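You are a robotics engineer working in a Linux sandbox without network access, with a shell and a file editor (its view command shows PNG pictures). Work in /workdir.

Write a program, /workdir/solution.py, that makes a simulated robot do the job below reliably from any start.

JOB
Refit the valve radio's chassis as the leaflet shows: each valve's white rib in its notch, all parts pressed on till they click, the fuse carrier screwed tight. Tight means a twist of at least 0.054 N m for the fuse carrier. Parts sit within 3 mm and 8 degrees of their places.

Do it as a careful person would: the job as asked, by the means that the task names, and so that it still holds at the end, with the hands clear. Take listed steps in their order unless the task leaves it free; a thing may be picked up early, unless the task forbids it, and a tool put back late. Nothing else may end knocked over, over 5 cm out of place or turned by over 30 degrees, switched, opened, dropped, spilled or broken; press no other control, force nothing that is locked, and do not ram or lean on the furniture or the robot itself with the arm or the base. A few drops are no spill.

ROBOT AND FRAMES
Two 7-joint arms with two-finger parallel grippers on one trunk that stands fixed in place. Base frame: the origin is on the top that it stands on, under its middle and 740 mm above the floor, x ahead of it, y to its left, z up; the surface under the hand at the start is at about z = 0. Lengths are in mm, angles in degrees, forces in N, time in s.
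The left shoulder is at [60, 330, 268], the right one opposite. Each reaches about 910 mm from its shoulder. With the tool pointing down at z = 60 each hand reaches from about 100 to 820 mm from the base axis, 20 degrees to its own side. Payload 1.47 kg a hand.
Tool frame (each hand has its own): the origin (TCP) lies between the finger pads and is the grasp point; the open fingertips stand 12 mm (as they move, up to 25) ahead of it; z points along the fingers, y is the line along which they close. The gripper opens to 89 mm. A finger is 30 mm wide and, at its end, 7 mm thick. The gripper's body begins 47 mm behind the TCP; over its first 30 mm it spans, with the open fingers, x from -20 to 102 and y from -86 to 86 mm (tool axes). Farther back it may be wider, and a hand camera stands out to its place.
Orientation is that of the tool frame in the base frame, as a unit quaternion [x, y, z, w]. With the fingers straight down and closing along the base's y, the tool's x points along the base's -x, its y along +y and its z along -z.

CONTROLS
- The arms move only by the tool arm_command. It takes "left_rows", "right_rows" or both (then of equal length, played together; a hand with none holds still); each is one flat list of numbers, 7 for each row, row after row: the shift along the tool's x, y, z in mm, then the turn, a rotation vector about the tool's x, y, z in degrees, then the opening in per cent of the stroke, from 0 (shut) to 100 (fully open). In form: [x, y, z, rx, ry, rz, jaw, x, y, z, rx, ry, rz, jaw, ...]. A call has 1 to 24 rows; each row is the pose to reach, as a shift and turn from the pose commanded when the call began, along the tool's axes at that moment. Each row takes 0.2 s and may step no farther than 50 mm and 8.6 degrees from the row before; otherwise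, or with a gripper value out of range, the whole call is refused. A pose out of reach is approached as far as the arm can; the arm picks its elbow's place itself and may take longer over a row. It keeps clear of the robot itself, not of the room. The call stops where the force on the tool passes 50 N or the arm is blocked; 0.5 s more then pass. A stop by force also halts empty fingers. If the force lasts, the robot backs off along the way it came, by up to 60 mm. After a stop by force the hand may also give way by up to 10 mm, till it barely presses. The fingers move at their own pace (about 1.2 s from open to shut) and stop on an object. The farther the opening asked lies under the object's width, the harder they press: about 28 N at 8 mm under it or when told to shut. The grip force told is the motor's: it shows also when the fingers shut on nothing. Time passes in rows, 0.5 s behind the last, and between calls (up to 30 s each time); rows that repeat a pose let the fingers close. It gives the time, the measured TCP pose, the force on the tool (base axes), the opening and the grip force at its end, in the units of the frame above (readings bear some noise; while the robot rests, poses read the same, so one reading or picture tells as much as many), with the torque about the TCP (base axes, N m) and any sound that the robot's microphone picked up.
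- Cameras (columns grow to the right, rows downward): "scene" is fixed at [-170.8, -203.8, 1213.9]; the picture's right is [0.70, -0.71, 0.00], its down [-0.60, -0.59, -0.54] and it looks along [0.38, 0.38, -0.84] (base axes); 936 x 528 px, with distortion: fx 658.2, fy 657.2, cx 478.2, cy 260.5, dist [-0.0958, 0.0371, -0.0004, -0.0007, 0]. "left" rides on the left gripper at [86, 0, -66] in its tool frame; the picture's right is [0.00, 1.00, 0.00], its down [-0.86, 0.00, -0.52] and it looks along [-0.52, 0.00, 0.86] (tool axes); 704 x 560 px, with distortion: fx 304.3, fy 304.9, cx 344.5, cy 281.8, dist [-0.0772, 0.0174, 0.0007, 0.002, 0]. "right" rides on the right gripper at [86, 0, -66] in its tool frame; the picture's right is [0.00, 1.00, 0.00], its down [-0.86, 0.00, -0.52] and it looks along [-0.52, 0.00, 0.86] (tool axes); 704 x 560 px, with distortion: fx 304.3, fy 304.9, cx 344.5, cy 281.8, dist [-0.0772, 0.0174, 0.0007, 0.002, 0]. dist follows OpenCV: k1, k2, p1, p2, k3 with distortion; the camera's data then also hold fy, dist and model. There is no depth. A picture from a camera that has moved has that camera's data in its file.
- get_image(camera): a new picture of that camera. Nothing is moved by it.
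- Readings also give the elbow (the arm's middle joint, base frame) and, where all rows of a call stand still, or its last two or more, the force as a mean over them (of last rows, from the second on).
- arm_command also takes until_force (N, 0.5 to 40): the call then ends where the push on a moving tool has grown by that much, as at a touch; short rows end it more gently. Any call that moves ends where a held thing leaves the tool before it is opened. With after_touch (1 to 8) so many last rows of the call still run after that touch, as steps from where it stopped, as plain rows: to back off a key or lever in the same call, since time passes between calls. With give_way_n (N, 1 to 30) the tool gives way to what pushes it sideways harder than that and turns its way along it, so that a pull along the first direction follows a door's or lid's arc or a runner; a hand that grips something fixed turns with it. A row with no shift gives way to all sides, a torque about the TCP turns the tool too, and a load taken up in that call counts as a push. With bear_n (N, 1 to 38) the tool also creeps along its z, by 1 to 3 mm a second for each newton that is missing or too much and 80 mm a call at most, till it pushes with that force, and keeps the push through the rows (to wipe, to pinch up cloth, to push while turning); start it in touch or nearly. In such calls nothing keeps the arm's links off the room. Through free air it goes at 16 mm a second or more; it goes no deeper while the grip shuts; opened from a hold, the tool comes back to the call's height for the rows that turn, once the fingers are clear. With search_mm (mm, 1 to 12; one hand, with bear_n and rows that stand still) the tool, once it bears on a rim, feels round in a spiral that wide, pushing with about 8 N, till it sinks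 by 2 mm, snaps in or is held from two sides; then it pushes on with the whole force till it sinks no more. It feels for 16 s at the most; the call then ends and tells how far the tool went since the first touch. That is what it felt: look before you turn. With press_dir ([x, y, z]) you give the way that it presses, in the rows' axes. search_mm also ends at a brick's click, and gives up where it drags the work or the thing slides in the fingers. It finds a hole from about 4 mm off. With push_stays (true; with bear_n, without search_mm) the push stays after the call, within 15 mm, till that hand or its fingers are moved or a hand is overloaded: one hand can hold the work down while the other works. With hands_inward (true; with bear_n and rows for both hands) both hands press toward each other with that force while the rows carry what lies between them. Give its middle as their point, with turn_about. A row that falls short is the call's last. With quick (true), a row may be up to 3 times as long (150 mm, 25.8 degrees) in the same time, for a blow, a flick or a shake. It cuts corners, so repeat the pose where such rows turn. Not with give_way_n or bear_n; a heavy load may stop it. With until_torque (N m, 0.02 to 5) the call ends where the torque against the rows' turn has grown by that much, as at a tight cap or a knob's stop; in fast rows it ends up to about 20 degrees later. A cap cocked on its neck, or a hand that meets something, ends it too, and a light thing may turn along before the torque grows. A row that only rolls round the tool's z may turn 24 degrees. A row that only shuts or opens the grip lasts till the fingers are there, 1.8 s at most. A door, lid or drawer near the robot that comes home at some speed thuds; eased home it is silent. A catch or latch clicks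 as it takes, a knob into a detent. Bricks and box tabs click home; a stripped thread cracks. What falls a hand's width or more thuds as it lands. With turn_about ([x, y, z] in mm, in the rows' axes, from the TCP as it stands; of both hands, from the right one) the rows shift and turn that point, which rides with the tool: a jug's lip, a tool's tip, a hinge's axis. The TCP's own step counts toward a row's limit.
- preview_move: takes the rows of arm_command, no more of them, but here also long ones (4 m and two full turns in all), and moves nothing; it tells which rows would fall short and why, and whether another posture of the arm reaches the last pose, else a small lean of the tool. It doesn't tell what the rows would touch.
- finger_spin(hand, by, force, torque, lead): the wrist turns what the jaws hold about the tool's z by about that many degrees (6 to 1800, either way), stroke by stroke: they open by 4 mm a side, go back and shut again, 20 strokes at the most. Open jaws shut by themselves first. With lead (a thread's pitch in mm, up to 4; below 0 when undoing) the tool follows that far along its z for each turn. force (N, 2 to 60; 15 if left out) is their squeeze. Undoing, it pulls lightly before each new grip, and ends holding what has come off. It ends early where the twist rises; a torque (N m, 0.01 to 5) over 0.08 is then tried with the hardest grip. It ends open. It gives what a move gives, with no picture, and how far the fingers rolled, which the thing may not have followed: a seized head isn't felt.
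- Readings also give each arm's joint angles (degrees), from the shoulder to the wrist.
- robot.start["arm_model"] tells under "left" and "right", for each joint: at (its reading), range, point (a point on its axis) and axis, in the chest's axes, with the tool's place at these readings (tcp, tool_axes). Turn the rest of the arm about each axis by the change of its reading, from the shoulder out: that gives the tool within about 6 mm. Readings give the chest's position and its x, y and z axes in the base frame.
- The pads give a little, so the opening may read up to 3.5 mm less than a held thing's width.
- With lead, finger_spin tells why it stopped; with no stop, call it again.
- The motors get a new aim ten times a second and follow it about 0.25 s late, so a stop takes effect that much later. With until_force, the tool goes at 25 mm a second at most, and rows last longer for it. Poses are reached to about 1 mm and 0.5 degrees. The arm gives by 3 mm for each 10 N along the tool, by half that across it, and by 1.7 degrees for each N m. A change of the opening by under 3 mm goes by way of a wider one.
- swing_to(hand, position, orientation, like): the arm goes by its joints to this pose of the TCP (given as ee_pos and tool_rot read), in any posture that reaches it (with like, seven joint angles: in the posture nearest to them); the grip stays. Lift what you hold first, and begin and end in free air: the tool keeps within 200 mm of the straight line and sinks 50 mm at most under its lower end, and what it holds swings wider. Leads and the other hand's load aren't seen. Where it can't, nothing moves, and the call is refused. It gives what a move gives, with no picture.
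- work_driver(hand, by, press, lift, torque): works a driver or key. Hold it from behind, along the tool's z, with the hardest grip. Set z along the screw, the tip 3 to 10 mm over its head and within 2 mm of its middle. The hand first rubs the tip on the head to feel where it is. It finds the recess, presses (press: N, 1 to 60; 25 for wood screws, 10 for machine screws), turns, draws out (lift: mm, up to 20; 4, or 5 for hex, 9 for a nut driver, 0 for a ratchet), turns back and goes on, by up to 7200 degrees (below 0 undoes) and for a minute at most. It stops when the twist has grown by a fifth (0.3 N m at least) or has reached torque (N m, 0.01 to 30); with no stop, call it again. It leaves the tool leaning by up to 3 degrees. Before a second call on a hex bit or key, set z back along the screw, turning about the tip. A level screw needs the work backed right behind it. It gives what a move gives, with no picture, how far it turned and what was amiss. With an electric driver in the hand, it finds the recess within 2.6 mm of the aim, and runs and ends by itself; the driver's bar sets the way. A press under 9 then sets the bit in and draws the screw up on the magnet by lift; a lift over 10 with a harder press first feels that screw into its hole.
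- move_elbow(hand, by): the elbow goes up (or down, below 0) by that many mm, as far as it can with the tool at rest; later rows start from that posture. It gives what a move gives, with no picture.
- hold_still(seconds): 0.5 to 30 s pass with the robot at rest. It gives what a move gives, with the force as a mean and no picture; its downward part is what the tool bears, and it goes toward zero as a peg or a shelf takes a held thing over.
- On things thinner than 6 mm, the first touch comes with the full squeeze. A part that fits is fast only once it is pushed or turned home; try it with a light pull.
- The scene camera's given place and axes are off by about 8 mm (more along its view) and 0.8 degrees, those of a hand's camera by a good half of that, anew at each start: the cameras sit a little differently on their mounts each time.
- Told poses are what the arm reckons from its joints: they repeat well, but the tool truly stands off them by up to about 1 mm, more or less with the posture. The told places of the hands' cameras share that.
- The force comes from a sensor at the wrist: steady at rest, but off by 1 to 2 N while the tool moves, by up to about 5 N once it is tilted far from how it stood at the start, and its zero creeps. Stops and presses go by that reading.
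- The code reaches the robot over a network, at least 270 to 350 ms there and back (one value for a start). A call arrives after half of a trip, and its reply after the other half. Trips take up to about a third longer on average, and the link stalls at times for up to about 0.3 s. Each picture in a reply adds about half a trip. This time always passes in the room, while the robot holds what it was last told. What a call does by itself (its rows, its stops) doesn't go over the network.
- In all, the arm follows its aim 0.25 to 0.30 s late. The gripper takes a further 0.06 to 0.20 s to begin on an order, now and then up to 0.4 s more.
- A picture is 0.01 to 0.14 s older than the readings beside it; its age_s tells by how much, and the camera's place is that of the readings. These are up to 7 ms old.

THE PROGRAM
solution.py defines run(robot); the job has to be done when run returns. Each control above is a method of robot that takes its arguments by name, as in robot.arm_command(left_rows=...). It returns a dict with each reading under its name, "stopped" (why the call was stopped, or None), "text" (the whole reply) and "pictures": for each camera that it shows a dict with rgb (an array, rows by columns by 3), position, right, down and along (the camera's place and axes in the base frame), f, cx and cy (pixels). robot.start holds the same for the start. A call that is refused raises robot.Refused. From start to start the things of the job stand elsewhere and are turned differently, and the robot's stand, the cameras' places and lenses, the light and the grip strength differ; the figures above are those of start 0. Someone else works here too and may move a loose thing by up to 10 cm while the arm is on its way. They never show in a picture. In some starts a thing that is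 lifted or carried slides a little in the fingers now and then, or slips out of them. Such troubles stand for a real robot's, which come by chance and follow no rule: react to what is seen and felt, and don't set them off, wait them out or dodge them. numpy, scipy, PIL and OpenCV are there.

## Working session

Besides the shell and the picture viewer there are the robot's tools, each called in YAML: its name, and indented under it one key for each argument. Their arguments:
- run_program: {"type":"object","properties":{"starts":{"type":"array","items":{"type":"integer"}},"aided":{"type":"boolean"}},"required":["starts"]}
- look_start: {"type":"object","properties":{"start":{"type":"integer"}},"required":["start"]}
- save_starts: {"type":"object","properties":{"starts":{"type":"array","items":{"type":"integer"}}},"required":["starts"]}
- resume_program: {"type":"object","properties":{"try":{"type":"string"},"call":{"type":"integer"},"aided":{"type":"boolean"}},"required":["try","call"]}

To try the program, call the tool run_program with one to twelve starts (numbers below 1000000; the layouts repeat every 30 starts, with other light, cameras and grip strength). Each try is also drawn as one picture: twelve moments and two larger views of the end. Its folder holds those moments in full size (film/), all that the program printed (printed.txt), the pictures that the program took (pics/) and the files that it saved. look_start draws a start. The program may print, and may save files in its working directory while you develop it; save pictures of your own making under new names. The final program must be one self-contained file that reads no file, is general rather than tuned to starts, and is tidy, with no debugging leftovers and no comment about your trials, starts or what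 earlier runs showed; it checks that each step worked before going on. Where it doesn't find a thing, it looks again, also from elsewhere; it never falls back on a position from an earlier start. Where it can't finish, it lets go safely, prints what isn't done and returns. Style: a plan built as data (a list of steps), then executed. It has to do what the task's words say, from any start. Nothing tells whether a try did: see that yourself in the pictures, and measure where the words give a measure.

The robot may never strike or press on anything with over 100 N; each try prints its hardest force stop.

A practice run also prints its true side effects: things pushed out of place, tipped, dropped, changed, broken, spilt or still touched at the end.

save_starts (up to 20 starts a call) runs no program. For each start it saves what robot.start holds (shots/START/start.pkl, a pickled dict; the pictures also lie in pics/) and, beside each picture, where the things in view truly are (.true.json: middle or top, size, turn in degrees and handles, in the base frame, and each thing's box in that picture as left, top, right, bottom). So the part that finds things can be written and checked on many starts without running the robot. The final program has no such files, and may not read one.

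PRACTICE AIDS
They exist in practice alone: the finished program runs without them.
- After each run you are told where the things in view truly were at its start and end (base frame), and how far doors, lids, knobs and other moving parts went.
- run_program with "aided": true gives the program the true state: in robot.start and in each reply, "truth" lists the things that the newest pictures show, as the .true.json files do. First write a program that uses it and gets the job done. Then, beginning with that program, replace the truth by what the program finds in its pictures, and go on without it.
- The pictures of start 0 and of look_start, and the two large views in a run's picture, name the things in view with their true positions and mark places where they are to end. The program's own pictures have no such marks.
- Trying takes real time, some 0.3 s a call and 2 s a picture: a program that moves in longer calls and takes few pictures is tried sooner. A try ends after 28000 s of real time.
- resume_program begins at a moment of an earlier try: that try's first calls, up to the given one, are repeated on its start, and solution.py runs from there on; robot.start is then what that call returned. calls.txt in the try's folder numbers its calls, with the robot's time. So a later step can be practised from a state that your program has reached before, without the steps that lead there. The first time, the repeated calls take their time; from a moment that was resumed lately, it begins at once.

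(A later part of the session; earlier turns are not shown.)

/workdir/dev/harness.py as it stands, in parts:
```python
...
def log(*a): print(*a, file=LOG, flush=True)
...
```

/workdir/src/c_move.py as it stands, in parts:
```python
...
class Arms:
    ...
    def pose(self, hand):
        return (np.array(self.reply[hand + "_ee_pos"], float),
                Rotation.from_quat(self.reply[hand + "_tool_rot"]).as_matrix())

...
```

run_program:
  starts: [95,101,94,97,90,121,128,130,132,141,140,144]
  aided: true

```text
start 95: the program ran to its end; ended at 1130 s after 479 calls; force stops 0; side effects: none; picture: runs/021_start95/film.png
truly, at the start (base frame, mm): radio chassis middle [264.0, 145.0, 48.0], turned -91.0 degrees; red valve middle [96.0, 238.0, 38.0], turned 134.0 degrees; screening can middle [72.0, 173.0, 32.0], turned 80.0 degrees; gold valve middle [233.0, 533.0, 38.0], turned -64.0 degrees; screening can middle [403.0, -79.0, 32.0], turned -111.0 degrees; blue valve middle [478.0, 415.0, 38.0], turned -149.0 degrees; screening can middle [416.0, -257.0, 32.0], turned 173.0 degrees; square filter can middle [370.0, -164.0, 26.0], turned -87.0 degrees; square filter can middle [240.0, -189.0, 26.0], turned 95.0 degrees; black valve middle [309.0, 422.0, 48.0], turned -78.0 degrees; silver valve middle [490.0, 487.0, 46.0], turned 97.0 degrees; orange capacitor middle [347.0, -93.0, 29.0], turned 79.0 degrees; orange capacitor middle [299.0, -256.0, 29.0], turned 10.0 degrees; fuse carrier middle [214.0, 459.0, 14.0], turned 8.0 degrees; white voltage link middle [322.0, -205.0, 12.0], turned 138.0 degrees; green wave coil middle [422.0, 184.0, 18.0], turned -179.0 degrees
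truly, at the end (base frame, mm): radio chassis middle [263.0, 145.0, 48.0], turned -91.0 degrees; red valve middle [278.0, 280.0, 83.0], turned -93.0 degrees; screening can middle [278.0, 280.0, 77.0], turned 169.0 degrees; gold valve middle [275.0, 160.0, 83.0], turned -91.0 degrees; screening can middle [276.0, 160.0, 77.0], turned -141.0 degrees; blue valve middle [273.0, 40.0, 83.0], turned -88.0 degrees; screening can middle [273.0, 40.0, 77.0], turned -112.0 degrees; square filter can middle [277.0, 220.0, 71.0], turned -1.0 degrees; square filter can middle [275.0, 100.0, 71.0], turned 89.0 degrees; black valve middle [341.0, 279.0, 93.0], turned -93.0 degrees; silver valve middle [340.0, 216.0, 91.0], turned -92.0 degrees; orange capacitor middle [338.0, 155.0, 74.0], turned 78.0 degrees; orange capacitor middle [337.0, 100.0, 75.0], turned -20.0 degrees; fuse carrier middle [337.0, -2.0, 97.0], turned -51.0 degrees; white voltage link middle [337.0, 35.0, 95.0], turned 89.0 degrees; green wave coil middle [204.0, 294.0, 63.0], turned -15.0 degrees
20 of 20 parts are fitted
time 1129.9 cpu 96

start 101: the program ran to its end; ended at 994 s after 435 calls; force stops 0; side effects: none; picture: runs/021_start101/film.png
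truly, at the start (base frame, mm): radio chassis middle [291.0, 45.0, 48.0], turned 1.0 degrees; red valve middle [243.0, 398.0, 38.0], turned -175.0 degrees; screening can middle [133.0, -129.0, 32.0], turned -68.0 degrees; gold valve middle [412.0, 299.0, 38.0], turned 35.0 degrees; screening can middle [431.0, -342.0, 32.0], turned -141.0 degrees; blue valve middle [452.0, 381.0, 38.0], turned -80.0 degrees; screening can middle [394.0, -239.0, 32.0], turned -89.0 degrees; square filter can middle [220.0, -138.0, 26.0], turned -44.0 degrees; square filter can middle [566.0, -355.0, 26.0], turned 153.0 degrees; black valve middle [337.0, 373.0, 48.0], turned 94.0 degrees; silver valve middle [588.0, 332.0, 46.0], turned -118.0 degrees; orange capacitor middle [413.0, -101.0, 29.0], turned 32.0 degrees; orange capacitor middle [16.0, -180.0, 29.0], turned 173.0 degrees; fuse carrier middle [285.0, 209.0, 14.0], turned -72.0 degrees; white voltage link middle [361.0, -173.0, 12.0], turned -89.0 degrees; green wave coil middle [220.0, 328.0, 18.0], turned -29.0 degrees
truly, at the end (base frame, mm): radio chassis middle [290.0, 46.0, 48.0], turned 1.0 degrees; red valve middle [155.0, 56.0, 83.0], turned 2.0 degrees; screening can middle [155.0, 57.0, 77.0], turned -53.0 degrees; gold valve middle [275.0, 57.0, 83.0], turned 8.0 degrees; screening can middle [275.0, 58.0, 77.0], turned -65.0 degrees; blue valve middle [395.0, 59.0, 83.0], turned 4.0 degrees; screening can middle [395.0, 59.0, 77.0], turned -118.0 degrees; square filter can middle [215.0, 57.0, 71.0], turned 0.0 degrees; square filter can middle [335.0, 58.0, 71.0], turned -180.0 degrees; black valve middle [155.0, 120.0, 93.0], turned 1.0 degrees; silver valve middle [218.0, 120.0, 91.0], turned -1.0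 degrees; orange capacitor middle [278.0, 122.0, 75.0], turned 62.0 degrees; orange capacitor middle [335.0, 122.0, 75.0], turned 85.0 degrees; fuse carrier middle [436.0, 123.0, 97.0], turned -98.0 degrees; white voltage link middle [399.0, 123.0, 95.0], turned 0.0 degrees; green wave coil middle [143.0, -18.0, 63.0], turned -89.0 degrees
trouble: things round the white voltage link are not as they were
20 of 20 parts are fitted
time 994.0 cpu 81

start 94: the program ran to its end; ended at 1658 s after 1034 calls; force stops 0; side effects: vr valve red is still touched; picture: runs/021_start94/film.png
truly, at the start (base frame, mm): radio chassis middle [305.0, 175.0, 48.0], turned -88.0 degrees; red valve middle [409.0, 410.0, 38.0], turned -59.0 degrees; screening can middle [435.0, -90.0, 32.0], turned -171.0 degrees; gold valve middle [63.0, 197.0, 38.0], turned -61.0 degrees; screening can middle [206.0, -55.0, 32.0], turned -51.0 degrees; screening can middle [99.0, 44.0, 32.0], turned 122.0 degrees; square filter can middle [130.0, 125.0, 26.0], turned -23.0 degrees; square filter can middle [49.0, -181.0, 26.0], turned 55.0 degrees; black valve middle [326.0, 458.0, 48.0], turned 179.0 degrees; orange capacitor middle [544.0, -123.0, 29.0], turned -60.0 degrees; orange capacitor middle [267.0, -90.0, 29.0], turned 118.0 degrees; fuse carrier middle [212.0, 512.0, 14.0], turned -95.0 degrees; white voltage link middle [348.0, -113.0, 12.0], turned 34.0 degrees; green wave coil middle [163.0, 486.0, 18.0], turned 174.0 degrees; yellow wave coil middle [272.0, 487.0, 18.0], turned 51.0 degrees; purple wave coil middle [433.0, 475.0, 18.0], turned -179.0 degrees
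truly, at the end (base frame, mm): radio chassis middle [305.0, 175.0, 48.0], turned -88.0 degrees; red valve middle [393.0, 23.0, 876.0], turned 16.0 degrees; screening can middle [435.0, -90.0, 32.0], turned -171.0 degrees; gold valve middle [316.0, 190.0, 83.0], turned -86.0 degrees; screening can middle [206.0, -55.0, 32.0], turned -51.0 degrees; blue valve middle [320.0, 70.0, 83.0], turned -85.0 degrees; screening can middle [99.0, 44.0, 32.0], turned 122.0 degrees; square filter can middle [314.0, 250.0, 71.0], turned 2.0 degrees; square filter can middle [318.0, 130.0, 71.0], turned 2.0 degrees; black valve middle [326.0, 458.0, 48.0], turned 179.0 degrees; orange capacitor middle [382.0, 133.0, 74.0], turned -93.0 degrees; orange capacitor middle [379.0, 189.0, 75.0], turned 119.0 degrees; fuse carrier middle [386.0, 31.0, 97.0], turned 59.0 degrees; white voltage link middle [384.0, 68.0, 95.0], turned 92.0 degrees; green wave coil middle [238.0, 321.0, 63.0], turned 119.0 degrees; yellow wave coil middle [239.0, 276.0, 63.0], turned -37.0 degrees
trouble: the purple coil is not seen where it was
trouble: the left arm finds no clear way
trouble: the left arm finds no clear way
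trouble: the left arm finds no clear way
trouble: the left arm finds no clear way
trouble: the left arm finds no clear way
trouble: the left arm finds no clear way
trouble: the left arm finds no clear way
trouble: the left arm finds no clear way
trouble: the left arm finds no clear way
trouble: the left arm finds no clear way
trouble: the left arm finds no clear way
GIVEN UP red valve (-135, 12, 45)
GIVEN UP silver valve (-72, 75, 45)
GIVEN UP black valve (-135, 75, 45)
not done: the screening can at (-135, 12) on the chassis
not done: the screening can at (-15, 12) on the chassis
not done: the screening can at (105, 12) on the chassis
14 of 17 parts are fitted
time 1657.5 cpu 144

start 97: the program ran to its end; ended at 1157 s after 484 calls; force stops 0; side effects: none; picture: runs/021_start97/film.png
truly, at the start (base frame, mm): radio chassis middle [290.0, 100.0, 48.0], turned -90.0 degrees; red valve middle [389.0, 390.0, 38.0], turned 15.0 degrees; screening can middle [48.0, -159.0, 32.0], turned -23.0 degrees; gold valve middle [327.0, 401.0, 38.0], turned -38.0 degrees; screening can middle [321.0, -136.0, 32.0], turned -179.0 degrees; screening can middle [522.0, -172.0, 32.0], turned -21.0 degrees; square filter can middle [136.0, 43.0, 26.0], turned 25.0 degrees; square filter can middle [118.0, -89.0, 26.0], turned 133.0 degrees; black valve middle [218.0, 344.0, 48.0], turned -165.0 degrees; silver valve middle [239.0, 460.0, 46.0], turned -79.0 degrees; orange capacitor middle [415.0, -132.0, 29.0], turned 27.0 degrees; orange capacitor middle [399.0, -219.0, 29.0], turned -147.0 degrees; white voltage link middle [198.0, -147.0, 12.0], turned -78.0 degrees; green wave coil middle [294.0, 558.0, 18.0], turned -57.0 degrees; yellow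 wave coil middle [218.0, 537.0, 18.0], turned 32.0 degrees; purple wave coil middle [462.0, 330.0, 18.0], turned 8.0 degrees
truly, at the end (base frame, mm): radio chassis middle [287.0, 102.0, 48.0], turned -91.0 degrees; red valve middle [301.0, 237.0, 83.0], turned -88.0 degrees; screening can middle [301.0, 237.0, 77.0], turned 36.0 degrees; gold valve middle [299.0, 117.0, 83.0], turned -89.0 degrees; screening can middle [300.0, 117.0, 77.0], turned -165.0 degrees; blue valve middle [298.0, -3.0, 83.0], turned -94.0 degrees; screening can middle [298.0, -3.0, 77.0], turned 154.0 degrees; square filter can middle [299.0, 57.0, 71.0], turned 90.0 degrees; square filter can middle [300.0, 177.0, 71.0], turned 179.0 degrees; black valve middle [364.0, 236.0, 93.0], turned -90.0 degrees; silver valve middle [363.0, 173.0, 91.0], turned -98.0 degrees; orange capacitor middle [363.0, 112.0, 75.0], turned 72.0 degrees; orange capacitor middle [361.0, 55.0, 74.0], turned -88.0 degrees; fuse carrier middle [362.0, -45.0, 97.0], turned -25.0 degrees; white voltage link middle [362.0, -8.0, 95.0], turned -91.0 degrees; green wave coil middle [227.0, 250.0, 63.0], turned -132.0 degrees
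trouble: the square filter can has slipped out of the fingers
trouble: things round the square filter can are not as they were
20 of 20 parts are fitted
time 1156.7 cpu 94

start 90: the program ran to its end; ended at 1215 s after 504 calls; force stops 0; side effects: none; picture: runs/021_start90/film.png
truly, at the start (base frame, mm): radio chassis middle [332.0, 370.0, 48.0], turned -90.0 degrees; red valve middle [134.0, 658.0, 38.0], turned 126.0 degrees; screening can middle [585.0, 51.0, 32.0], turned -170.0 degrees; gold valve middle [237.0, 633.0, 38.0], turned 68.0 degrees; screening can middle [343.0, 63.0, 32.0], turned 115.0 degrees; blue valve middle [65.0, 724.0, 38.0], turned 176.0 degrees; screening can middle [209.0, -1.0, 32.0], turned -3.0 degrees; square filter can middle [484.0, 89.0, 26.0], turned 36.0 degrees; square filter can middle [196.0, 108.0, 26.0], turned 114.0 degrees; black valve middle [503.0, 616.0, 48.0], turned -62.0 degrees; silver valve middle [472.0, 854.0, 46.0], turned 46.0 degrees; orange capacitor middle [462.0, 30.0, 29.0], turned -27.0 degrees; orange capacitor middle [278.0, 106.0, 29.0], turned 20.0 degrees; fuse carrier middle [63.0, 556.0, 14.0], turned 177.0 degrees; white voltage link middle [482.0, 186.0, 12.0], turned -59.0 degrees; green wave coil middle [290.0, 627.0, 18.0], turned -11.0 degrees
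truly, at the end (base frame, mm): radio chassis middle [331.0, 370.0, 48.0], turned -90.0 degrees; red valve middle [342.0, 505.0, 83.0], turned -90.0 degrees; screening can middle [343.0, 505.0, 77.0], turned -155.0 degrees; gold valve middle [343.0, 385.0, 83.0], turned -88.0 degrees; screening can middle [343.0, 385.0, 77.0], turned 176.0 degrees; blue valve middle [343.0, 265.0, 83.0], turned -93.0 degrees; screening can middle [344.0, 265.0, 77.0], turned 103.0 degrees; square filter can middle [343.0, 325.0, 71.0], turned 90.0 degrees; square filter can middle [343.0, 445.0, 71.0], turned -180.0 degrees; black valve middle [406.0, 505.0, 93.0], turned -91.0 degrees; silver valve middle [406.0, 442.0, 91.0], turned -90.0 degrees; orange capacitor middle [407.0, 326.0, 75.0], turned -12.0 degrees; orange capacitor middle [405.0, 382.0, 74.0], turned 80.0 degrees; fuse carrier middle [408.0, 224.0, 97.0], turned 15.0 degrees; white voltage link middle [408.0, 261.0, 95.0], turned -90.0 degrees; green wave coil middle [268.0, 517.0, 63.0], turned -12.0 degrees
trouble: the fuse carrier is not seen in its place
trouble: the fuse carrier is not seen where it was
trouble: no hand can get at the fuse carrier
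trouble: no hand can get at the fuse carrier
trouble: no hand can get at the fuse carrier
trouble: no hand can get at the fuse carrier
trouble: no hand can get at the fuse carrier
trouble: no hand can get at the fuse carrier
trouble: no hand can get at the fuse carrier
trouble: no hand can get at the fuse carrier
trouble: no hand can get at the fuse carrier
trouble: no hand can get at the fuse carrier
GIVEN UP fuse carrier (146, 76, 85)
19 of 19 parts are fitted
time 1214.2 cpu 102

start 121: the program ran to its end; ended at 1650 s after 745 calls; force stops 0; side effects: none; picture: runs/021_start121/film.png
truly, at the start (base frame, mm): radio chassis middle [340.0, 100.0, 48.0], turned -90.0 degrees; red valve middle [170.0, 408.0, 14.0], turned 129.0 degrees; screening can middle [513.0, -166.0, 32.0], turned -6.0 degrees; gold valve middle [280.0, 411.0, 38.0], turned 11.0 degrees; screening can middle [109.0, -210.0, 32.0], turned 75.0 degrees; screening can middle [215.0, -183.0, 32.0], turned 54.0 degrees; square filter can middle [192.0, 118.0, 26.0], turned 143.0 degrees; square filter can middle [315.0, -257.0, 26.0], turned -102.0 degrees; black valve middle [503.0, 350.0, 48.0], turned -85.0 degrees; silver valve middle [243.0, 311.0, 46.0], turned 94.0 degrees; orange capacitor middle [100.0, -9.0, 29.0], turned 77.0 degrees; orange capacitor middle [305.0, -173.0, 29.0], turned -139.0 degrees; fuse carrier middle [481.0, 153.0, 14.0], turned -62.0 degrees; white voltage link middle [380.0, -303.0, 12.0], turned 8.0 degrees; green wave coil middle [328.0, 412.0, 18.0], turned -178.0 degrees; yellow wave coil middle [174.0, 235.0, 18.0], turned -139.0 degrees
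truly, at the end (base frame, mm): radio chassis middle [340.0, 100.0, 48.0], turned -90.0 degrees; red valve middle [170.0, 408.0, 14.0], turned 129.0 degrees; screening can middle [352.0, 235.0, 77.0], turned 40.0 degrees; gold valve middle [351.0, 115.0, 83.0], turned -91.0 degrees; screening can middle [351.0, -5.0, 77.0], turned 45.0 degrees; blue valve middle [351.0, -5.0, 83.0], turned -90.0 degrees; screening can middle [352.0, 115.0, 77.0], turned 131.0 degrees; square filter can middle [352.0, 175.0, 71.0], turned -180.0 degrees; square filter can middle [351.0, 55.0, 71.0], turned -90.0 degrees; black valve middle [415.0, 235.0, 93.0], turned -90.0 degrees; silver valve middle [415.0, 172.0, 91.0], turned -84.0 degrees; orange capacitor middle [415.0, 112.0, 74.0], turned 152.0 degrees; orange capacitor middle [414.0, 56.0, 75.0], turned 176.0 degrees; fuse carrier middle [415.0, -46.0, 97.0], turned -44.0 degrees; white voltage link middle [415.0, -9.0, 95.0], turned -90.0 degrees; green wave coil middle [278.0, 248.0, 63.0], turned 107.0 degrees
trouble: the brown knob is not seen where it was
trouble: things round the white voltage link are not as they were
trouble: things round the red valve are not as they were
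trouble: the red valve is not seen where it was
trouble: the red valve is not seen where it was
trouble: the red valve is not seen where it was
trouble: things round the red valve are not as they were
trouble: the red valve is not seen where it was
trouble: things round the red valve are not as they were
trouble: the red valve is not seen where it was
GIVEN UP red valve (-135, 12, 45)
POP ['silver valve']
POP ['gold valve']
19 of 19 parts are fitted
time 1650.2 cpu 174

start 128: the program ran to its end; ended at 1153 s after 474 calls; force stops 0; side effects: none; picture: runs/021_start128/film.png
truly, at the start (base frame, mm): radio chassis middle [340.0, 100.0, 48.0], turned -90.0 degrees; red valve middle [293.0, 430.0, 38.0], turned 174.0 degrees; screening can middle [359.0, -261.0, 32.0], turned -98.0 degrees; gold valve middle [379.0, 432.0, 38.0], turned 170.0 degrees; screening can middle [182.0, -162.0, 32.0], turned 18.0 degrees; blue valve middle [484.0, 206.0, 38.0], turned -177.0 degrees; screening can middle [107.0, -38.0, 32.0], turned -116.0 degrees; square filter can middle [334.0, -128.0, 26.0], turned -30.0 degrees; square filter can middle [545.0, -222.0, 26.0], turned 165.0 degrees; black valve middle [102.0, 110.0, 48.0], turned 68.0 degrees; silver valve middle [381.0, 337.0, 46.0], turned 80.0 degrees; orange capacitor middle [437.0, -117.0, 29.0], turned -93.0 degrees; orange capacitor middle [644.0, -211.0, 29.0], turned 90.0 degrees; fuse carrier middle [468.0, 408.0, 14.0], turned -42.0 degrees; white voltage link middle [200.0, -83.0, 12.0], turned -73.0 degrees; green wave coil middle [292.0, 494.0, 18.0], turned 98.0 degrees
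truly, at the end (base frame, mm): radio chassis middle [339.0, 100.0, 48.0], turned -90.0 degrees; red valve middle [351.0, 235.0, 83.0], turned -92.0 degrees; screening can middle [351.0, 235.0, 77.0], turned 8.0 degrees; gold valve middle [351.0, 115.0, 83.0], turned -90.0 degrees; screening can middle [351.0, 115.0, 77.0], turned -43.0 degrees; blue valve middle [351.0, -5.0, 83.0], turned -90.0 degrees; screening can middle [351.0, -5.0, 77.0], turned -117.0 degrees; square filter can middle [351.0, 175.0, 71.0], turned 0.0 degrees; square filter can middle [351.0, 55.0, 71.0], turned -180.0 degrees; black valve middle [414.0, 235.0, 93.0], turned -90.0 degrees; silver valve middle [414.0, 172.0, 91.0], turned -91.0 degrees; orange capacitor middle [415.0, 113.0, 75.0], turned -33.0 degrees; orange capacitor middle [414.0, 55.0, 75.0], turned 89.0 degrees; fuse carrier middle [415.0, -46.0, 97.0], turned -99.0 degrees; white voltage link middle [415.0, -9.0, 95.0], turned -90.0 degrees; green wave coil middle [277.0, 249.0, 63.0], turned 68.0 degrees
20 of 20 parts are fitted
time 1152.4 cpu 100

start 130: the program ran to its end; ended at 1232 s after 507 calls; force stops 0; side effects: none; picture: runs/021_start130/film.png
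truly, at the start (base frame, mm): radio chassis middle [301.0, 253.0, 48.0], turned 81.0 degrees; red valve middle [135.0, 487.0, 38.0], turned -175.0 degrees; screening can middle [466.0, -189.0, 32.0], turned -35.0 degrees; gold valve middle [194.0, 538.0, 38.0], turned 10.0 degrees; screening can middle [388.0, -33.0, 32.0], turned -107.0 degrees; blue valve middle [362.0, 519.0, 38.0], turned -10.0 degrees; screening can middle [254.0, -91.0, 32.0], turned 141.0 degrees; square filter can middle [146.0, 30.0, 26.0], turned -3.0 degrees; square filter can middle [387.0, -153.0, 26.0], turned -176.0 degrees; black valve middle [42.0, 503.0, 48.0], turned -26.0 degrees; silver valve middle [269.0, 593.0, 46.0], turned 62.0 degrees; orange capacitor middle [326.0, -7.0, 29.0], turned -51.0 degrees; orange capacitor middle [207.0, 14.0, 29.0], turned -50.0 degrees; fuse carrier middle [513.0, 459.0, 14.0], turned -34.0 degrees; white voltage link middle [430.0, 20.0, 12.0], turned -68.0 degrees; yellow wave coil middle [82.0, 618.0, 18.0], turned 79.0 degrees
truly, at the end (base frame, mm): radio chassis middle [301.0, 253.0, 48.0], turned 81.0 degrees; red valve middle [268.0, 122.0, 83.0], turned 81.0 degrees; screening can middle [268.0, 122.0, 77.0], turned 31.0 degrees; gold valve middle [287.0, 240.0, 83.0], turned 83.0 degrees; screening can middle [286.0, 240.0, 77.0], turned -102.0 degrees; blue valve middle [306.0, 359.0, 83.0], turned 81.0 degrees; screening can middle [305.0, 359.0, 77.0], turned -164.0 degrees; square filter can middle [277.0, 181.0, 71.0], turned -9.0 degrees; square filter can middle [296.0, 299.0, 71.0], turned 171.0 degrees; black valve middle [190.0, 560.0, 19.0], turned -99.0 degrees; silver valve middle [215.0, 194.0, 91.0], turned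 79.0 degrees; orange capacitor middle [234.0, 310.0, 75.0], turned -120.0 degrees; orange capacitor middle [225.0, 253.0, 75.0], turned 15.0 degrees; fuse carrier middle [249.0, 409.0, 97.0], turned -40.0 degrees; white voltage link middle [243.0, 373.0, 95.0], turned -99.0 degrees; green wave coil middle [339.0, 97.0, 63.0], turned -81.0 degrees
trouble: the black valve does not click home
trouble: no hand can get at the black valve
trouble: no hand can get at the black valve
trouble: no hand can get at the black valve
trouble: no hand can get at the black valve
trouble: no hand can get at the black valve
trouble: no hand can get at the black valve
trouble: no hand can get at the black valve
trouble: no hand can get at the black valve
trouble: no hand can get at the black valve
trouble: no hand can get at the black valve
trouble: no hand can get at the black valve
GIVEN UP black valve (-135, 75, 45)
19 of 19 parts are fitted
time 1231.7 cpu 114

start 132: the program ran to its end; ended at 1436 s after 614 calls; force stops 0; side effects: none; picture: runs/021_start132/film.png
truly, at the start (base frame, mm): radio chassis middle [330.0, 270.0, 48.0], turned -90.0 degrees; red valve middle [316.0, 541.0, 38.0], turned 180.0 degrees; screening can middle [417.0, -28.0, 32.0], turned 118.0 degrees; gold valve middle [494.0, 756.0, 38.0], turned -177.0 degrees; screening can middle [181.0, -32.0, 32.0], turned -41.0 degrees; blue valve middle [66.0, 654.0, 38.0], turned 39.0 degrees; screening can middle [91.0, 0.0, 32.0], turned -176.0 degrees; square filter can middle [455.0, -156.0, 26.0], turned -44.0 degrees; square filter can middle [210.0, 33.0, 26.0], turned 130.0 degrees; silver valve middle [204.0, 502.0, 46.0], turned -156.0 degrees; orange capacitor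 middle [477.0, 288.0, 29.0], turned -170.0 degrees; orange capacitor middle [288.0, -89.0, 29.0], turned -102.0 degrees; fuse carrier middle [392.0, 479.0, 14.0], turned 71.0 degrees; white voltage link middle [203.0, -102.0, 12.0], turned 43.0 degrees; green wave coil middle [391.0, 561.0, 18.0], turned 119.0 degrees; yellow wave coil middle [306.0, 680.0, 18.0], turned -5.0 degrees
truly, at the end (base frame, mm): radio chassis middle [329.0, 270.0, 48.0], turned -90.0 degrees; red valve middle [341.0, 405.0, 83.0], turned -90.0 degrees; screening can middle [342.0, 405.0, 77.0], turned -137.0 degrees; gold valve middle [341.0, 285.0, 83.0], turned -89.0 degrees; screening can middle [342.0, 285.0, 77.0], turned 33.0 degrees; blue valve middle [341.0, 165.0, 83.0], turned -90.0 degrees; screening can middle [341.0, 165.0, 77.0], turned 139.0 degrees; square filter can middle [341.0, 225.0, 71.0], turned 0.0 degrees; square filter can middle [342.0, 345.0, 71.0], turned 180.0 degrees; black valve middle [405.0, 405.0, 93.0], turned -91.0 degrees; silver valve middle [405.0, 342.0, 91.0], turned -93.0 degrees; orange capacitor middle [404.0, 282.0, 75.0], turned -169.0 degrees; orange capacitor middle [404.0, 224.0, 74.0], turned -25.0 degrees; fuse carrier middle [405.0, 124.0, 97.0], turned -17.0 degrees; white voltage link middle [405.0, 161.0, 95.0], turned 90.0 degrees; green wave coil middle [268.0, 418.0, 63.0], turned 134.0 degrees
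trouble: the purple coil is not seen where it was
trouble: the fuse carrier is not seen in its place
trouble: the fuse carrier is not seen where it was
trouble: the fuse carrier is not seen where it was
trouble: no hand can get at the fuse carrier
trouble: no hand can get at the fuse carrier
trouble: no hand can get at the fuse carrier
trouble: no hand can get at the fuse carrier
trouble: no hand can get at the fuse carrier
trouble: no hand can get at the fuse carrier
trouble: no hand can get at the fuse carrier
trouble: no hand can get at the fuse carrier
GIVEN UP fuse carrier (146, 76, 85)
19 of 19 parts are fitted
time 1435.4 cpu 168

start 141: the program ran to its end; ended at 1412 s after 625 calls; force stops 0; side effects: none; picture: runs/021_start141/film.png
truly, at the start (base frame, mm): radio chassis middle [353.0, 149.0, 48.0], turned -95.0 degrees; screening can middle [599.0, -80.0, 32.0], turned -147.0 degrees; gold valve middle [206.0, 368.0, 38.0], turned -98.0 degrees; screening can middle [181.0, -90.0, 32.0], turned -173.0 degrees; blue valve middle [361.0, 470.0, 38.0], turned -24.0 degrees; screening can middle [285.0, -86.0, 32.0], turned 48.0 degrees; square filter can middle [167.0, 19.0, 26.0], turned 36.0 degrees; square filter can middle [137.0, -225.0, 26.0], turned -53.0 degrees; black valve middle [292.0, 635.0, 48.0], turned -76.0 degrees; silver valve middle [404.0, 649.0, 46.0], turned 172.0 degrees; orange capacitor middle [363.0, -121.0, 29.0], turned -116.0 degrees; orange capacitor middle [376.0, -266.0, 29.0], turned 11.0 degrees; fuse carrier middle [248.0, 491.0, 14.0], turned -161.0 degrees; white voltage link middle [84.0, 54.0, 12.0], turned 10.0 degrees; green wave coil middle [118.0, 204.0, 18.0], turned -41.0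 degrees; yellow wave coil middle [173.0, 239.0, 18.0], turned 44.0 degrees
truly, at the end (base frame, mm): radio chassis middle [352.0, 150.0, 48.0], turned -95.0 degrees; red valve middle [375.0, 283.0, 83.0], turned -96.0 degrees; screening can middle [375.0, 283.0, 77.0], turned -35.0 degrees; gold valve middle [364.0, 164.0, 83.0], turned -98.0 degrees; screening can middle [365.0, 164.0, 77.0], turned 143.0 degrees; blue valve middle [354.0, 44.0, 83.0], turned -95.0 degrees; screening can middle [355.0, 44.0, 77.0], turned 13.0 degrees; square filter can middle [370.0, 223.0, 71.0], turned 85.0 degrees; square filter can middle [360.0, 104.0, 71.0], turned -95.0 degrees; black valve middle [438.0, 278.0, 93.0], turned -98.0 degrees; silver valve middle [432.0, 215.0, 91.0], turned -96.0 degrees; orange capacitor middle [423.0, 99.0, 75.0], turned -76.0 degrees; orange capacitor middle [427.0, 155.0, 75.0], turned 111.0 degrees; fuse carrier middle [415.0, -2.0, 97.0], turned 48.0 degrees; white voltage link middle [418.0, 35.0, 95.0], turned -93.0 degrees; green wave coil middle [302.0, 302.0, 63.0], turned 59.0 degrees
trouble: the brown knob is not seen where it was
trouble: things round the square filter can are not as they were
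POP ['red valve']
trouble: the valve under the can has come loose
20 of 20 parts are fitted
time 1411.4 cpu 118

start 140: the program ran to its end; ended at 1177 s after 504 calls; force stops 2, the hardest at 50 N; side effects: none; picture: runs/021_start140/film.png
truly, at the start (base frame, mm): radio chassis middle [340.0, -50.0, 48.0], turned -90.0 degrees; red valve middle [532.0, 323.0, 38.0], turned -119.0 degrees; screening can middle [277.0, -302.0, 32.0], turned -11.0 degrees; gold valve middle [383.0, 264.0, 38.0], turned -174.0 degrees; screening can middle [615.0, -345.0, 32.0], turned -134.0 degrees; blue valve middle [541.0, 236.0, 38.0], turned 46.0 degrees; screening can middle [497.0, -330.0, 32.0], turned -147.0 degrees; square filter can middle [484.0, -459.0, 26.0], turned 124.0 degrees; square filter can middle [479.0, -178.0, 26.0], turned -86.0 degrees; black valve middle [408.0, 202.0, 48.0], turned 26.0 degrees; silver valve middle [404.0, 462.0, 46.0], turned 11.0 degrees; orange capacitor middle [330.0, -386.0, 29.0], turned 123.0 degrees; orange capacitor middle [172.0, -135.0, 29.0], turned -177.0 degrees; fuse carrier middle [339.0, 357.0, 14.0], turned -77.0 degrees; white voltage link middle [200.0, -331.0, 12.0], turned 17.0 degrees; green wave coil middle [349.0, 168.0, 18.0], turned -93.0 degrees
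truly, at the end (base frame, mm): radio chassis middle [340.0, -50.0, 48.0], turned -90.0 degrees; red valve middle [351.0, 85.0, 83.0], turned -90.0 degrees; screening can middle [352.0, 85.0, 77.0], turned -26.0 degrees; gold valve middle [351.0, -35.0, 83.0], turned -93.0 degrees; screening can middle [352.0, -35.0, 77.0], turned -119.0 degrees; blue valve middle [351.0, -155.0, 83.0], turned -89.0 degrees; screening can middle [352.0, -155.0, 77.0], turned -133.0 degrees; square filter can middle [352.0, 25.0, 71.0], turned -179.0 degrees; square filter can middle [352.0, -95.0, 71.0], turned -90.0 degrees; black valve middle [415.0, 85.0, 93.0], turned -89.0 degrees; silver valve middle [415.0, 22.0, 91.0], turned -92.0 degrees; orange capacitor middle [415.0, -95.0, 75.0], turned 169.0 degrees; orange capacitor middle [415.0, -38.0, 75.0], turned 109.0 degrees; fuse carrier middle [416.0, -196.0, 97.0], turned 151.0 degrees; white voltage link middle [416.0, -159.0, 95.0], turned 90.0 degrees; green wave coil middle [278.0, 98.0, 63.0], turned -93.0 degrees
trouble: the left arm's swing was stopped: stopped (left hand): the force on the tool passed its limit at 50 N (the readings are from after the stop); the commanded pose is now the measured one
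trouble: the left arm's swing was stopped: stopped (left hand): the force on the tool passed its limit at 50 N (the readings are from after the stop); the commanded pose is now the measured one
trouble: things round the white voltage link are not as they were
trouble: the white voltage link is not seen in its place
trouble: no hand can get at the white voltage link
trouble: no hand can get at the white voltage link
trouble: no hand can get at the white voltage link
trouble: no hand can get at the white voltage link
trouble: no hand can get at the white voltage link
trouble: no hand can get at the white voltage link
trouble: no hand can get at the white voltage link
trouble: no hand can get at the white voltage link
GIVEN UP white voltage link (109, 76, 82)
19 of 19 parts are fitted
time 1177.0 cpu 106

start 144: the program ran to its end; ended at 997 s after 425 calls; force stops 0; side effects: none; picture: runs/021_start144/film.png
truly, at the start (base frame, mm): radio chassis middle [340.0, 55.0, 48.0], turned -91.0 degrees; red valve middle [140.0, 52.0, 38.0], turned -174.0 degrees; screening can middle [156.0, 122.0, 32.0], turned -75.0 degrees; gold valve middle [468.0, 380.0, 38.0], turned -93.0 degrees; screening can middle [406.0, -164.0, 32.0], turned 52.0 degrees; blue valve middle [157.0, 454.0, 38.0], turned -126.0 degrees; screening can middle [410.0, -274.0, 32.0], turned 108.0 degrees; square filter can middle [166.0, -94.0, 26.0], turned -90.0 degrees; square filter can middle [147.0, -35.0, 26.0], turned 22.0 degrees; black valve middle [457.0, 293.0, 48.0], turned -7.0 degrees; silver valve middle [367.0, 363.0, 46.0], turned -143.0 degrees; orange capacitor middle [486.0, -285.0, 29.0], turned -73.0 degrees; orange capacitor middle [219.0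, -237.0, 29.0], turned 18.0 degrees; fuse carrier middle [374.0, 296.0, 14.0], turned 58.0 degrees; white voltage link middle [642.0, -194.0, 12.0], turned -159.0 degrees; green wave coil middle [486.0, 180.0, 18.0], turned 141.0 degrees
truly, at the end (base frame, mm): radio chassis middle [339.0, 54.0, 48.0], turned -90.0 degrees; red valve middle [351.0, 189.0, 83.0], turned -91.0 degrees; screening can middle [352.0, 189.0, 77.0], turned -31.0 degrees; gold valve middle [351.0, 69.0, 83.0], turned -91.0 degrees; screening can middle [351.0, 69.0, 77.0], turned 22.0 degrees; blue valve middle [350.0, -51.0, 83.0], turned -87.0 degrees; screening can middle [350.0, -51.0, 77.0], turned 124.0 degrees; square filter can middle [350.0, 9.0, 71.0], turned -90.0 degrees; square filter can middle [351.0, 129.0, 71.0], turned -1.0 degrees; black valve middle [415.0, 189.0, 93.0], turned -89.0 degrees; silver valve middle [414.0, 126.0, 91.0], turned -88.0 degrees; orange capacitor middle [413.0, 9.0, 75.0], turned -59.0 degrees; orange capacitor middle [414.0, 67.0, 74.0], turned 34.0 degrees; fuse carrier middle [414.0, -92.0, 97.0], turned 46.0 degrees; white voltage link middle [414.0, -55.0, 95.0], turned -90.0 degrees; green wave coil middle [278.0, 203.0, 63.0], turned 170.0 degrees
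trouble: the screening can is not seen where it was
20 of 20 parts are fitted
time 996.7 cpu 87
```

```bash
cd /workdir; cat > dev/lg.sh <<'EOF'
#!/bin/bash
# lg.sh run pattern before after [maxcount]
grep -m${5:-1} -B$3 -A$4 -- "$2" /workdir/runs/$1/log.txt | sed 's/ M [-0-9. ]* o / o /; s/true-est//; s/; the commanded pose.*th//; s/it sank and bears again, or is held from/SANK/; s/ cpu [0-9.]*//; s/until_force/uf/; s/  */ /g' | cut -c1-${W:-170}
EOF
chmod +x dev/lg.sh; dev/lg.sh 021_start94 "no clear way" 14 3; echo; dev/lg.sh 021_start140 "was stopped" 8 12; echo; dev/lg.sh 021_start130 "not click" 20 14
```

```text
 353 look l chassis 53/64 [ 0.0 0.1 -0.1] target [-0.4 0.7 0.0] yaw 0.0 tilt 0 doubt 0.5 trust 4.0
 354 arm_c l 824.1 {'uf': 4} [402.1 408.8 56.8] F [ 0.7 -0.5 0.4] o 38.3 0.0 
 355 arm_c l 825.7 [402.2 408.8 57.1] F [ 0.8 -0.5 0.8] o 28.7 27.2 
 356 arm_c l 828.0 [401.7 408.5 188.8] F [ 0.9 -0.5 -0.1] o 28.7 27.6 
== fit red valve [312.0 309.9 44.9] tcp z 101.7
 REFUSED swing_to it found no way there; nothing moved
 358 swing l 830.6 [481.5 413.4 607.7] F [ 3.0 -0.1 -1.0] o 28.7 28.4 
 REFUSED swing_to it found no way there; nothing moved
 360 swing l 833.5 [480.8 311.1 821.3] F [ 3.5 0.8 -1.6] o 28.7 28.0 
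 REFUSED swing_to it found no way there; nothing moved
 REFUSED swing_to it found no way there; nothing moved
 REFUSED swing_to it found no way there; nothing moved
 364 swing l 836.8 [461.9 456.1 821.5] F [ 3.6 1.2 -1.9] o 28.7 27.9 
 REFUSED swing_to it found no way there; nothing moved
trouble: the left arm finds no clear way
== set down
 366 swing l 842.3 [462.9 185.3 305.0] F [-0.2 -0.5 0.1] o 28.7 27.9 
 367 swing l 844.5 [ 300.0 -157.3 188.9] F [ 0.6 -0.2 -1.2] o 28.7 28.1 

 54 swing l 130.4 [367.3 270.1 442.0] F [ 0.2 0.1 -0.4] o 88.9 0.0 
 55 swing l 133.1 [239.9 437.3 598.7] F [ 0.3 0.4 -0.5] o 88.9 0.1 
 56 swing l 135.2 [ 14.8 313.9 464.0] F [ 0.3 0.0 -0.2] o 88.9 0.1 
 57 swing l 138.5 [-61.8 457.9 294.8] F [ 0.2 -0.1 0.0] o 88.9 0.0 
 58 swing l 139.8 [-131.8 457.9 234.8] F [0.1 0.2 0.3] o 88.9 0.1 
 59 look l chassis 0/0 
 60 swing l 143.0 [-61.3 457.7 294.7] F [0.0 0.1 0.0] o 88.9 0.1 
 61 swing l 145.4 [ 17.4 470.7 326.5] F [-5.2 -4.0 -0.7] o 88.9 0.0 the force on the tool passed its limit a stops so far: 1, the hardest at 50 N stopped (left hand): the
trouble: the left arm's swing was stopped: stopped (left hand): the force on the tool passed its limit at 50 N (the readings are from after the stop)e measured one
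 62 swing l 147.9 [ 53.9 458.6 342.4] F [0.1 0.0 0.6] o 88.9 0.1 the force on the tool passed its limit a stops so far: 2, the hardest at 50 N stopped (left hand): the fo
trouble: the left arm's swing was stopped: stopped (left hand): the force on the tool passed its limit at 50 N (the readings are from after the stop)e measured one
 63 swing l 152.7 [ 14.7 314.5 463.7] F [ 0.2 0.3 -0.6] o 88.9 0.1 stops so far: 2, the hardest at 50 N
 64 swing l 155.7 [240.2 437.6 599.4] F [ 0.3 0.1 -0.7] o 88.9 0.1 stops so far: 2, the hardest at 50 N
 65 swing l 159.2 [507.7 67.4 464.8] F [ 0.1 -0.2 0.1] o 88.9 0.1 stops so far: 2, the hardest at 50 N
 67 swing l 162.5 [245.8 397.8 460.6] F [0.2 0.0 0.0] o 88.9 0.1 stops so far: 2, the hardest at 50 N
 69 swing l 165.9 [ 349.6 -194.3 441.7] F [ 0.2 -0.1 0.2] o 88.9 0.1 stops so far: 2, the hardest at 50 N
 71 swing l 170.9 [414.5 425.3 391.9] F [ 0.3 -0.3 0.0] o 88.9 0.1 stops so far: 2, the hardest at 50 N
 72 swing r 173.1 [ 354.1 -641.2 304.8] F [0.0 0.0 0.5] o 88.9 0.1 stops so far: 2, the hardest at 50 N
 73 swing r 176.9 [408.5 -56.8 252.3] F [0.2 0.4 0.1] o 88.9 0.1 stops so far: 2, the hardest at 50 N
 74 look r chassis 302/332 [0.3 0.7 0.1] 
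 75 swing r 183.4 [347.5 -59.1 243.3] F [ 0.2 0.0 -0.1] o 88.9 0.0 stops so far: 2, the hardest at 50 N

 393 swing l 927.2 [433.7 619.3 158.4] F [ 0.1 -1.0 0.3] o 42.9 0.1 
 394 look l chassis 0/16 
== pick black valve left [478.9 597.6 0.0] pitch 0 cost 11 standing
 395 swing l 930.2 [479.0 597.1 214.5] F [-0.2 -0.5 -0.3] o 42.9 0.1 
 396 arm_c l 932.1 [478.9 597.5 214.3] F [-0.1 -0.7 -0.2] o 50.9 0.0 
 397 look l chassis 99/110 [-0.7 -0.1 0.4] target [-1.6 0.1 0.0] yaw 1.2 tilt 0 doubt 0.8 trust 4.0
 398 arm_c l 935.3 [479.2 596.2 127.7] F [-0.1 -0.5 -0.4] o 50.9 0.0 
 399 look l chassis 51/66 [-0.3 -0.0 0.5] target [-1.9 -0.2 0.0] yaw 0.8 tilt 0 doubt 0.5 trust 4.0
 400 arm_c l 940.2 {'uf': 4} [480.2 596.2 70.2] F [-0.2 -0.5 -0.4] o 50.9 0.1 
 401 arm_c l 942.1 [480.0 596.1 70.2] F [-0.3 -0.6 0.2] o 40.8 19.4 
 402 arm_c l 944.6 [480.0 596.3 214.5] F [-0.2 -0.6 -0.4] o 40.8 19.7 
== fit black valve [205.8 131.3 45.1] tcp z 115.3
 403 swing l 947.2 [350.9 135.3 325.6] F [-0.2 -0.7 -0.7] o 40.8 19.9 
 404 swing l 949.8 [206.7 131.4 212.1] F [-0.2 -0.5 -0.6] o 40.8 19.6 
 405 look l chassis 174/214 [-0.2 0.1 -0.3] held (tool) [-1.7 0.2 0.1] yaw 0.9 tilt 0
 406 arm_c l 955.7 {'uf': 4} [205.0 131.7 130.1] F [-0.1 -0.7 -0.6] o 40.3 20.1 
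 407 arm_c l 957.5 {'uf': 4} [205.1 131.3 125.3] F [ 0.0 -0.5 0.4] o 40.3 20.0 TOUCH
 408 arm_c l 975.0 {'bear_n': 8, 'search_mm': 3} [204.5 132.4 122.7] F [-1.2 1.7 8.4] o 40.0 19.8 the left went: [-1.1, 2.0, -2.5]
 409 arm_c l 992.1 {'bear_n': 10, 'search_mm': 3} [203.7 130.4 122.3] F [1.2 1.6 6.9] o 39.7 19.1 the left went: [-1.0, -2.1, -0.5]
 410 arm_c l 1009.2 {'bear_n': 12, 'search_mm': 3} [202.9 132.6 121.3] F [ 0.8 -1.3 6.5] o 39.7 19.6 the left went: [-0.8, 2.1, -0.9]
trouble: the black valve does not click home
 411 arm_c l 1011.1 [202.4 134.2 207.3] F [-0.1 -0.6 -0.6] o 39.7 19.8 
== set down
 412 swing l 1013.3 [314.6 276.5 410.9] F [-0.1 -0.6 -0.7] o 39.7 19.4 
 413 swing l 1015.9 [180.2 599.9 213.8] F [ 0.2 -0.7 -0.6] o 39.7 19.6 
 414 look l chassis 74/90 [-0.8 0.0 -0.7] held (tool) [1.1 2.1 4.4] yaw -2.0 tilt 17
 415 arm_c l 1022.5 {'uf': 4} [180.3 599.8 97.3] F [ 0.0 -0.5 -1.1] o 39.7 19.2 
 416 arm_c l 1024.2 {'uf': 4} [180.3 599.8 77.8] F [-0.1 -0.7 -0.7] o 39.7 19.0 
 417 arm_c l 1026.3 {'uf': 4} [180.6 600.3 67.7] F [ 0.0 -0.7 0.4] o 39.7 19.7 TOUCH
 418 arm_c l 1027.6 [180.6 600.3 67.6] F [ 0.0 -0.5 0.1] o 51.5 0.0 
 419 arm_c l 1030.3 [180.1 599.9 214.7] F [ 0.3 -0.4 -0.1] o 51.5 0.0 
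 420 look l chassis 75/90 [-0.3 -0.0 0.0] 
 421 swing l 1034.5 [144.3 617.5 148.5] F [ 0.6 -1.2 0.6] o 51.5 0.1 
 422 look l chassis 60/62 [-0.5 -0.4 0.4] 
 423 swing l 1037.5 [165.6 585.9 324.7] F [ 0.7 -1.0 -0.6] o 51.5 0.1 
```

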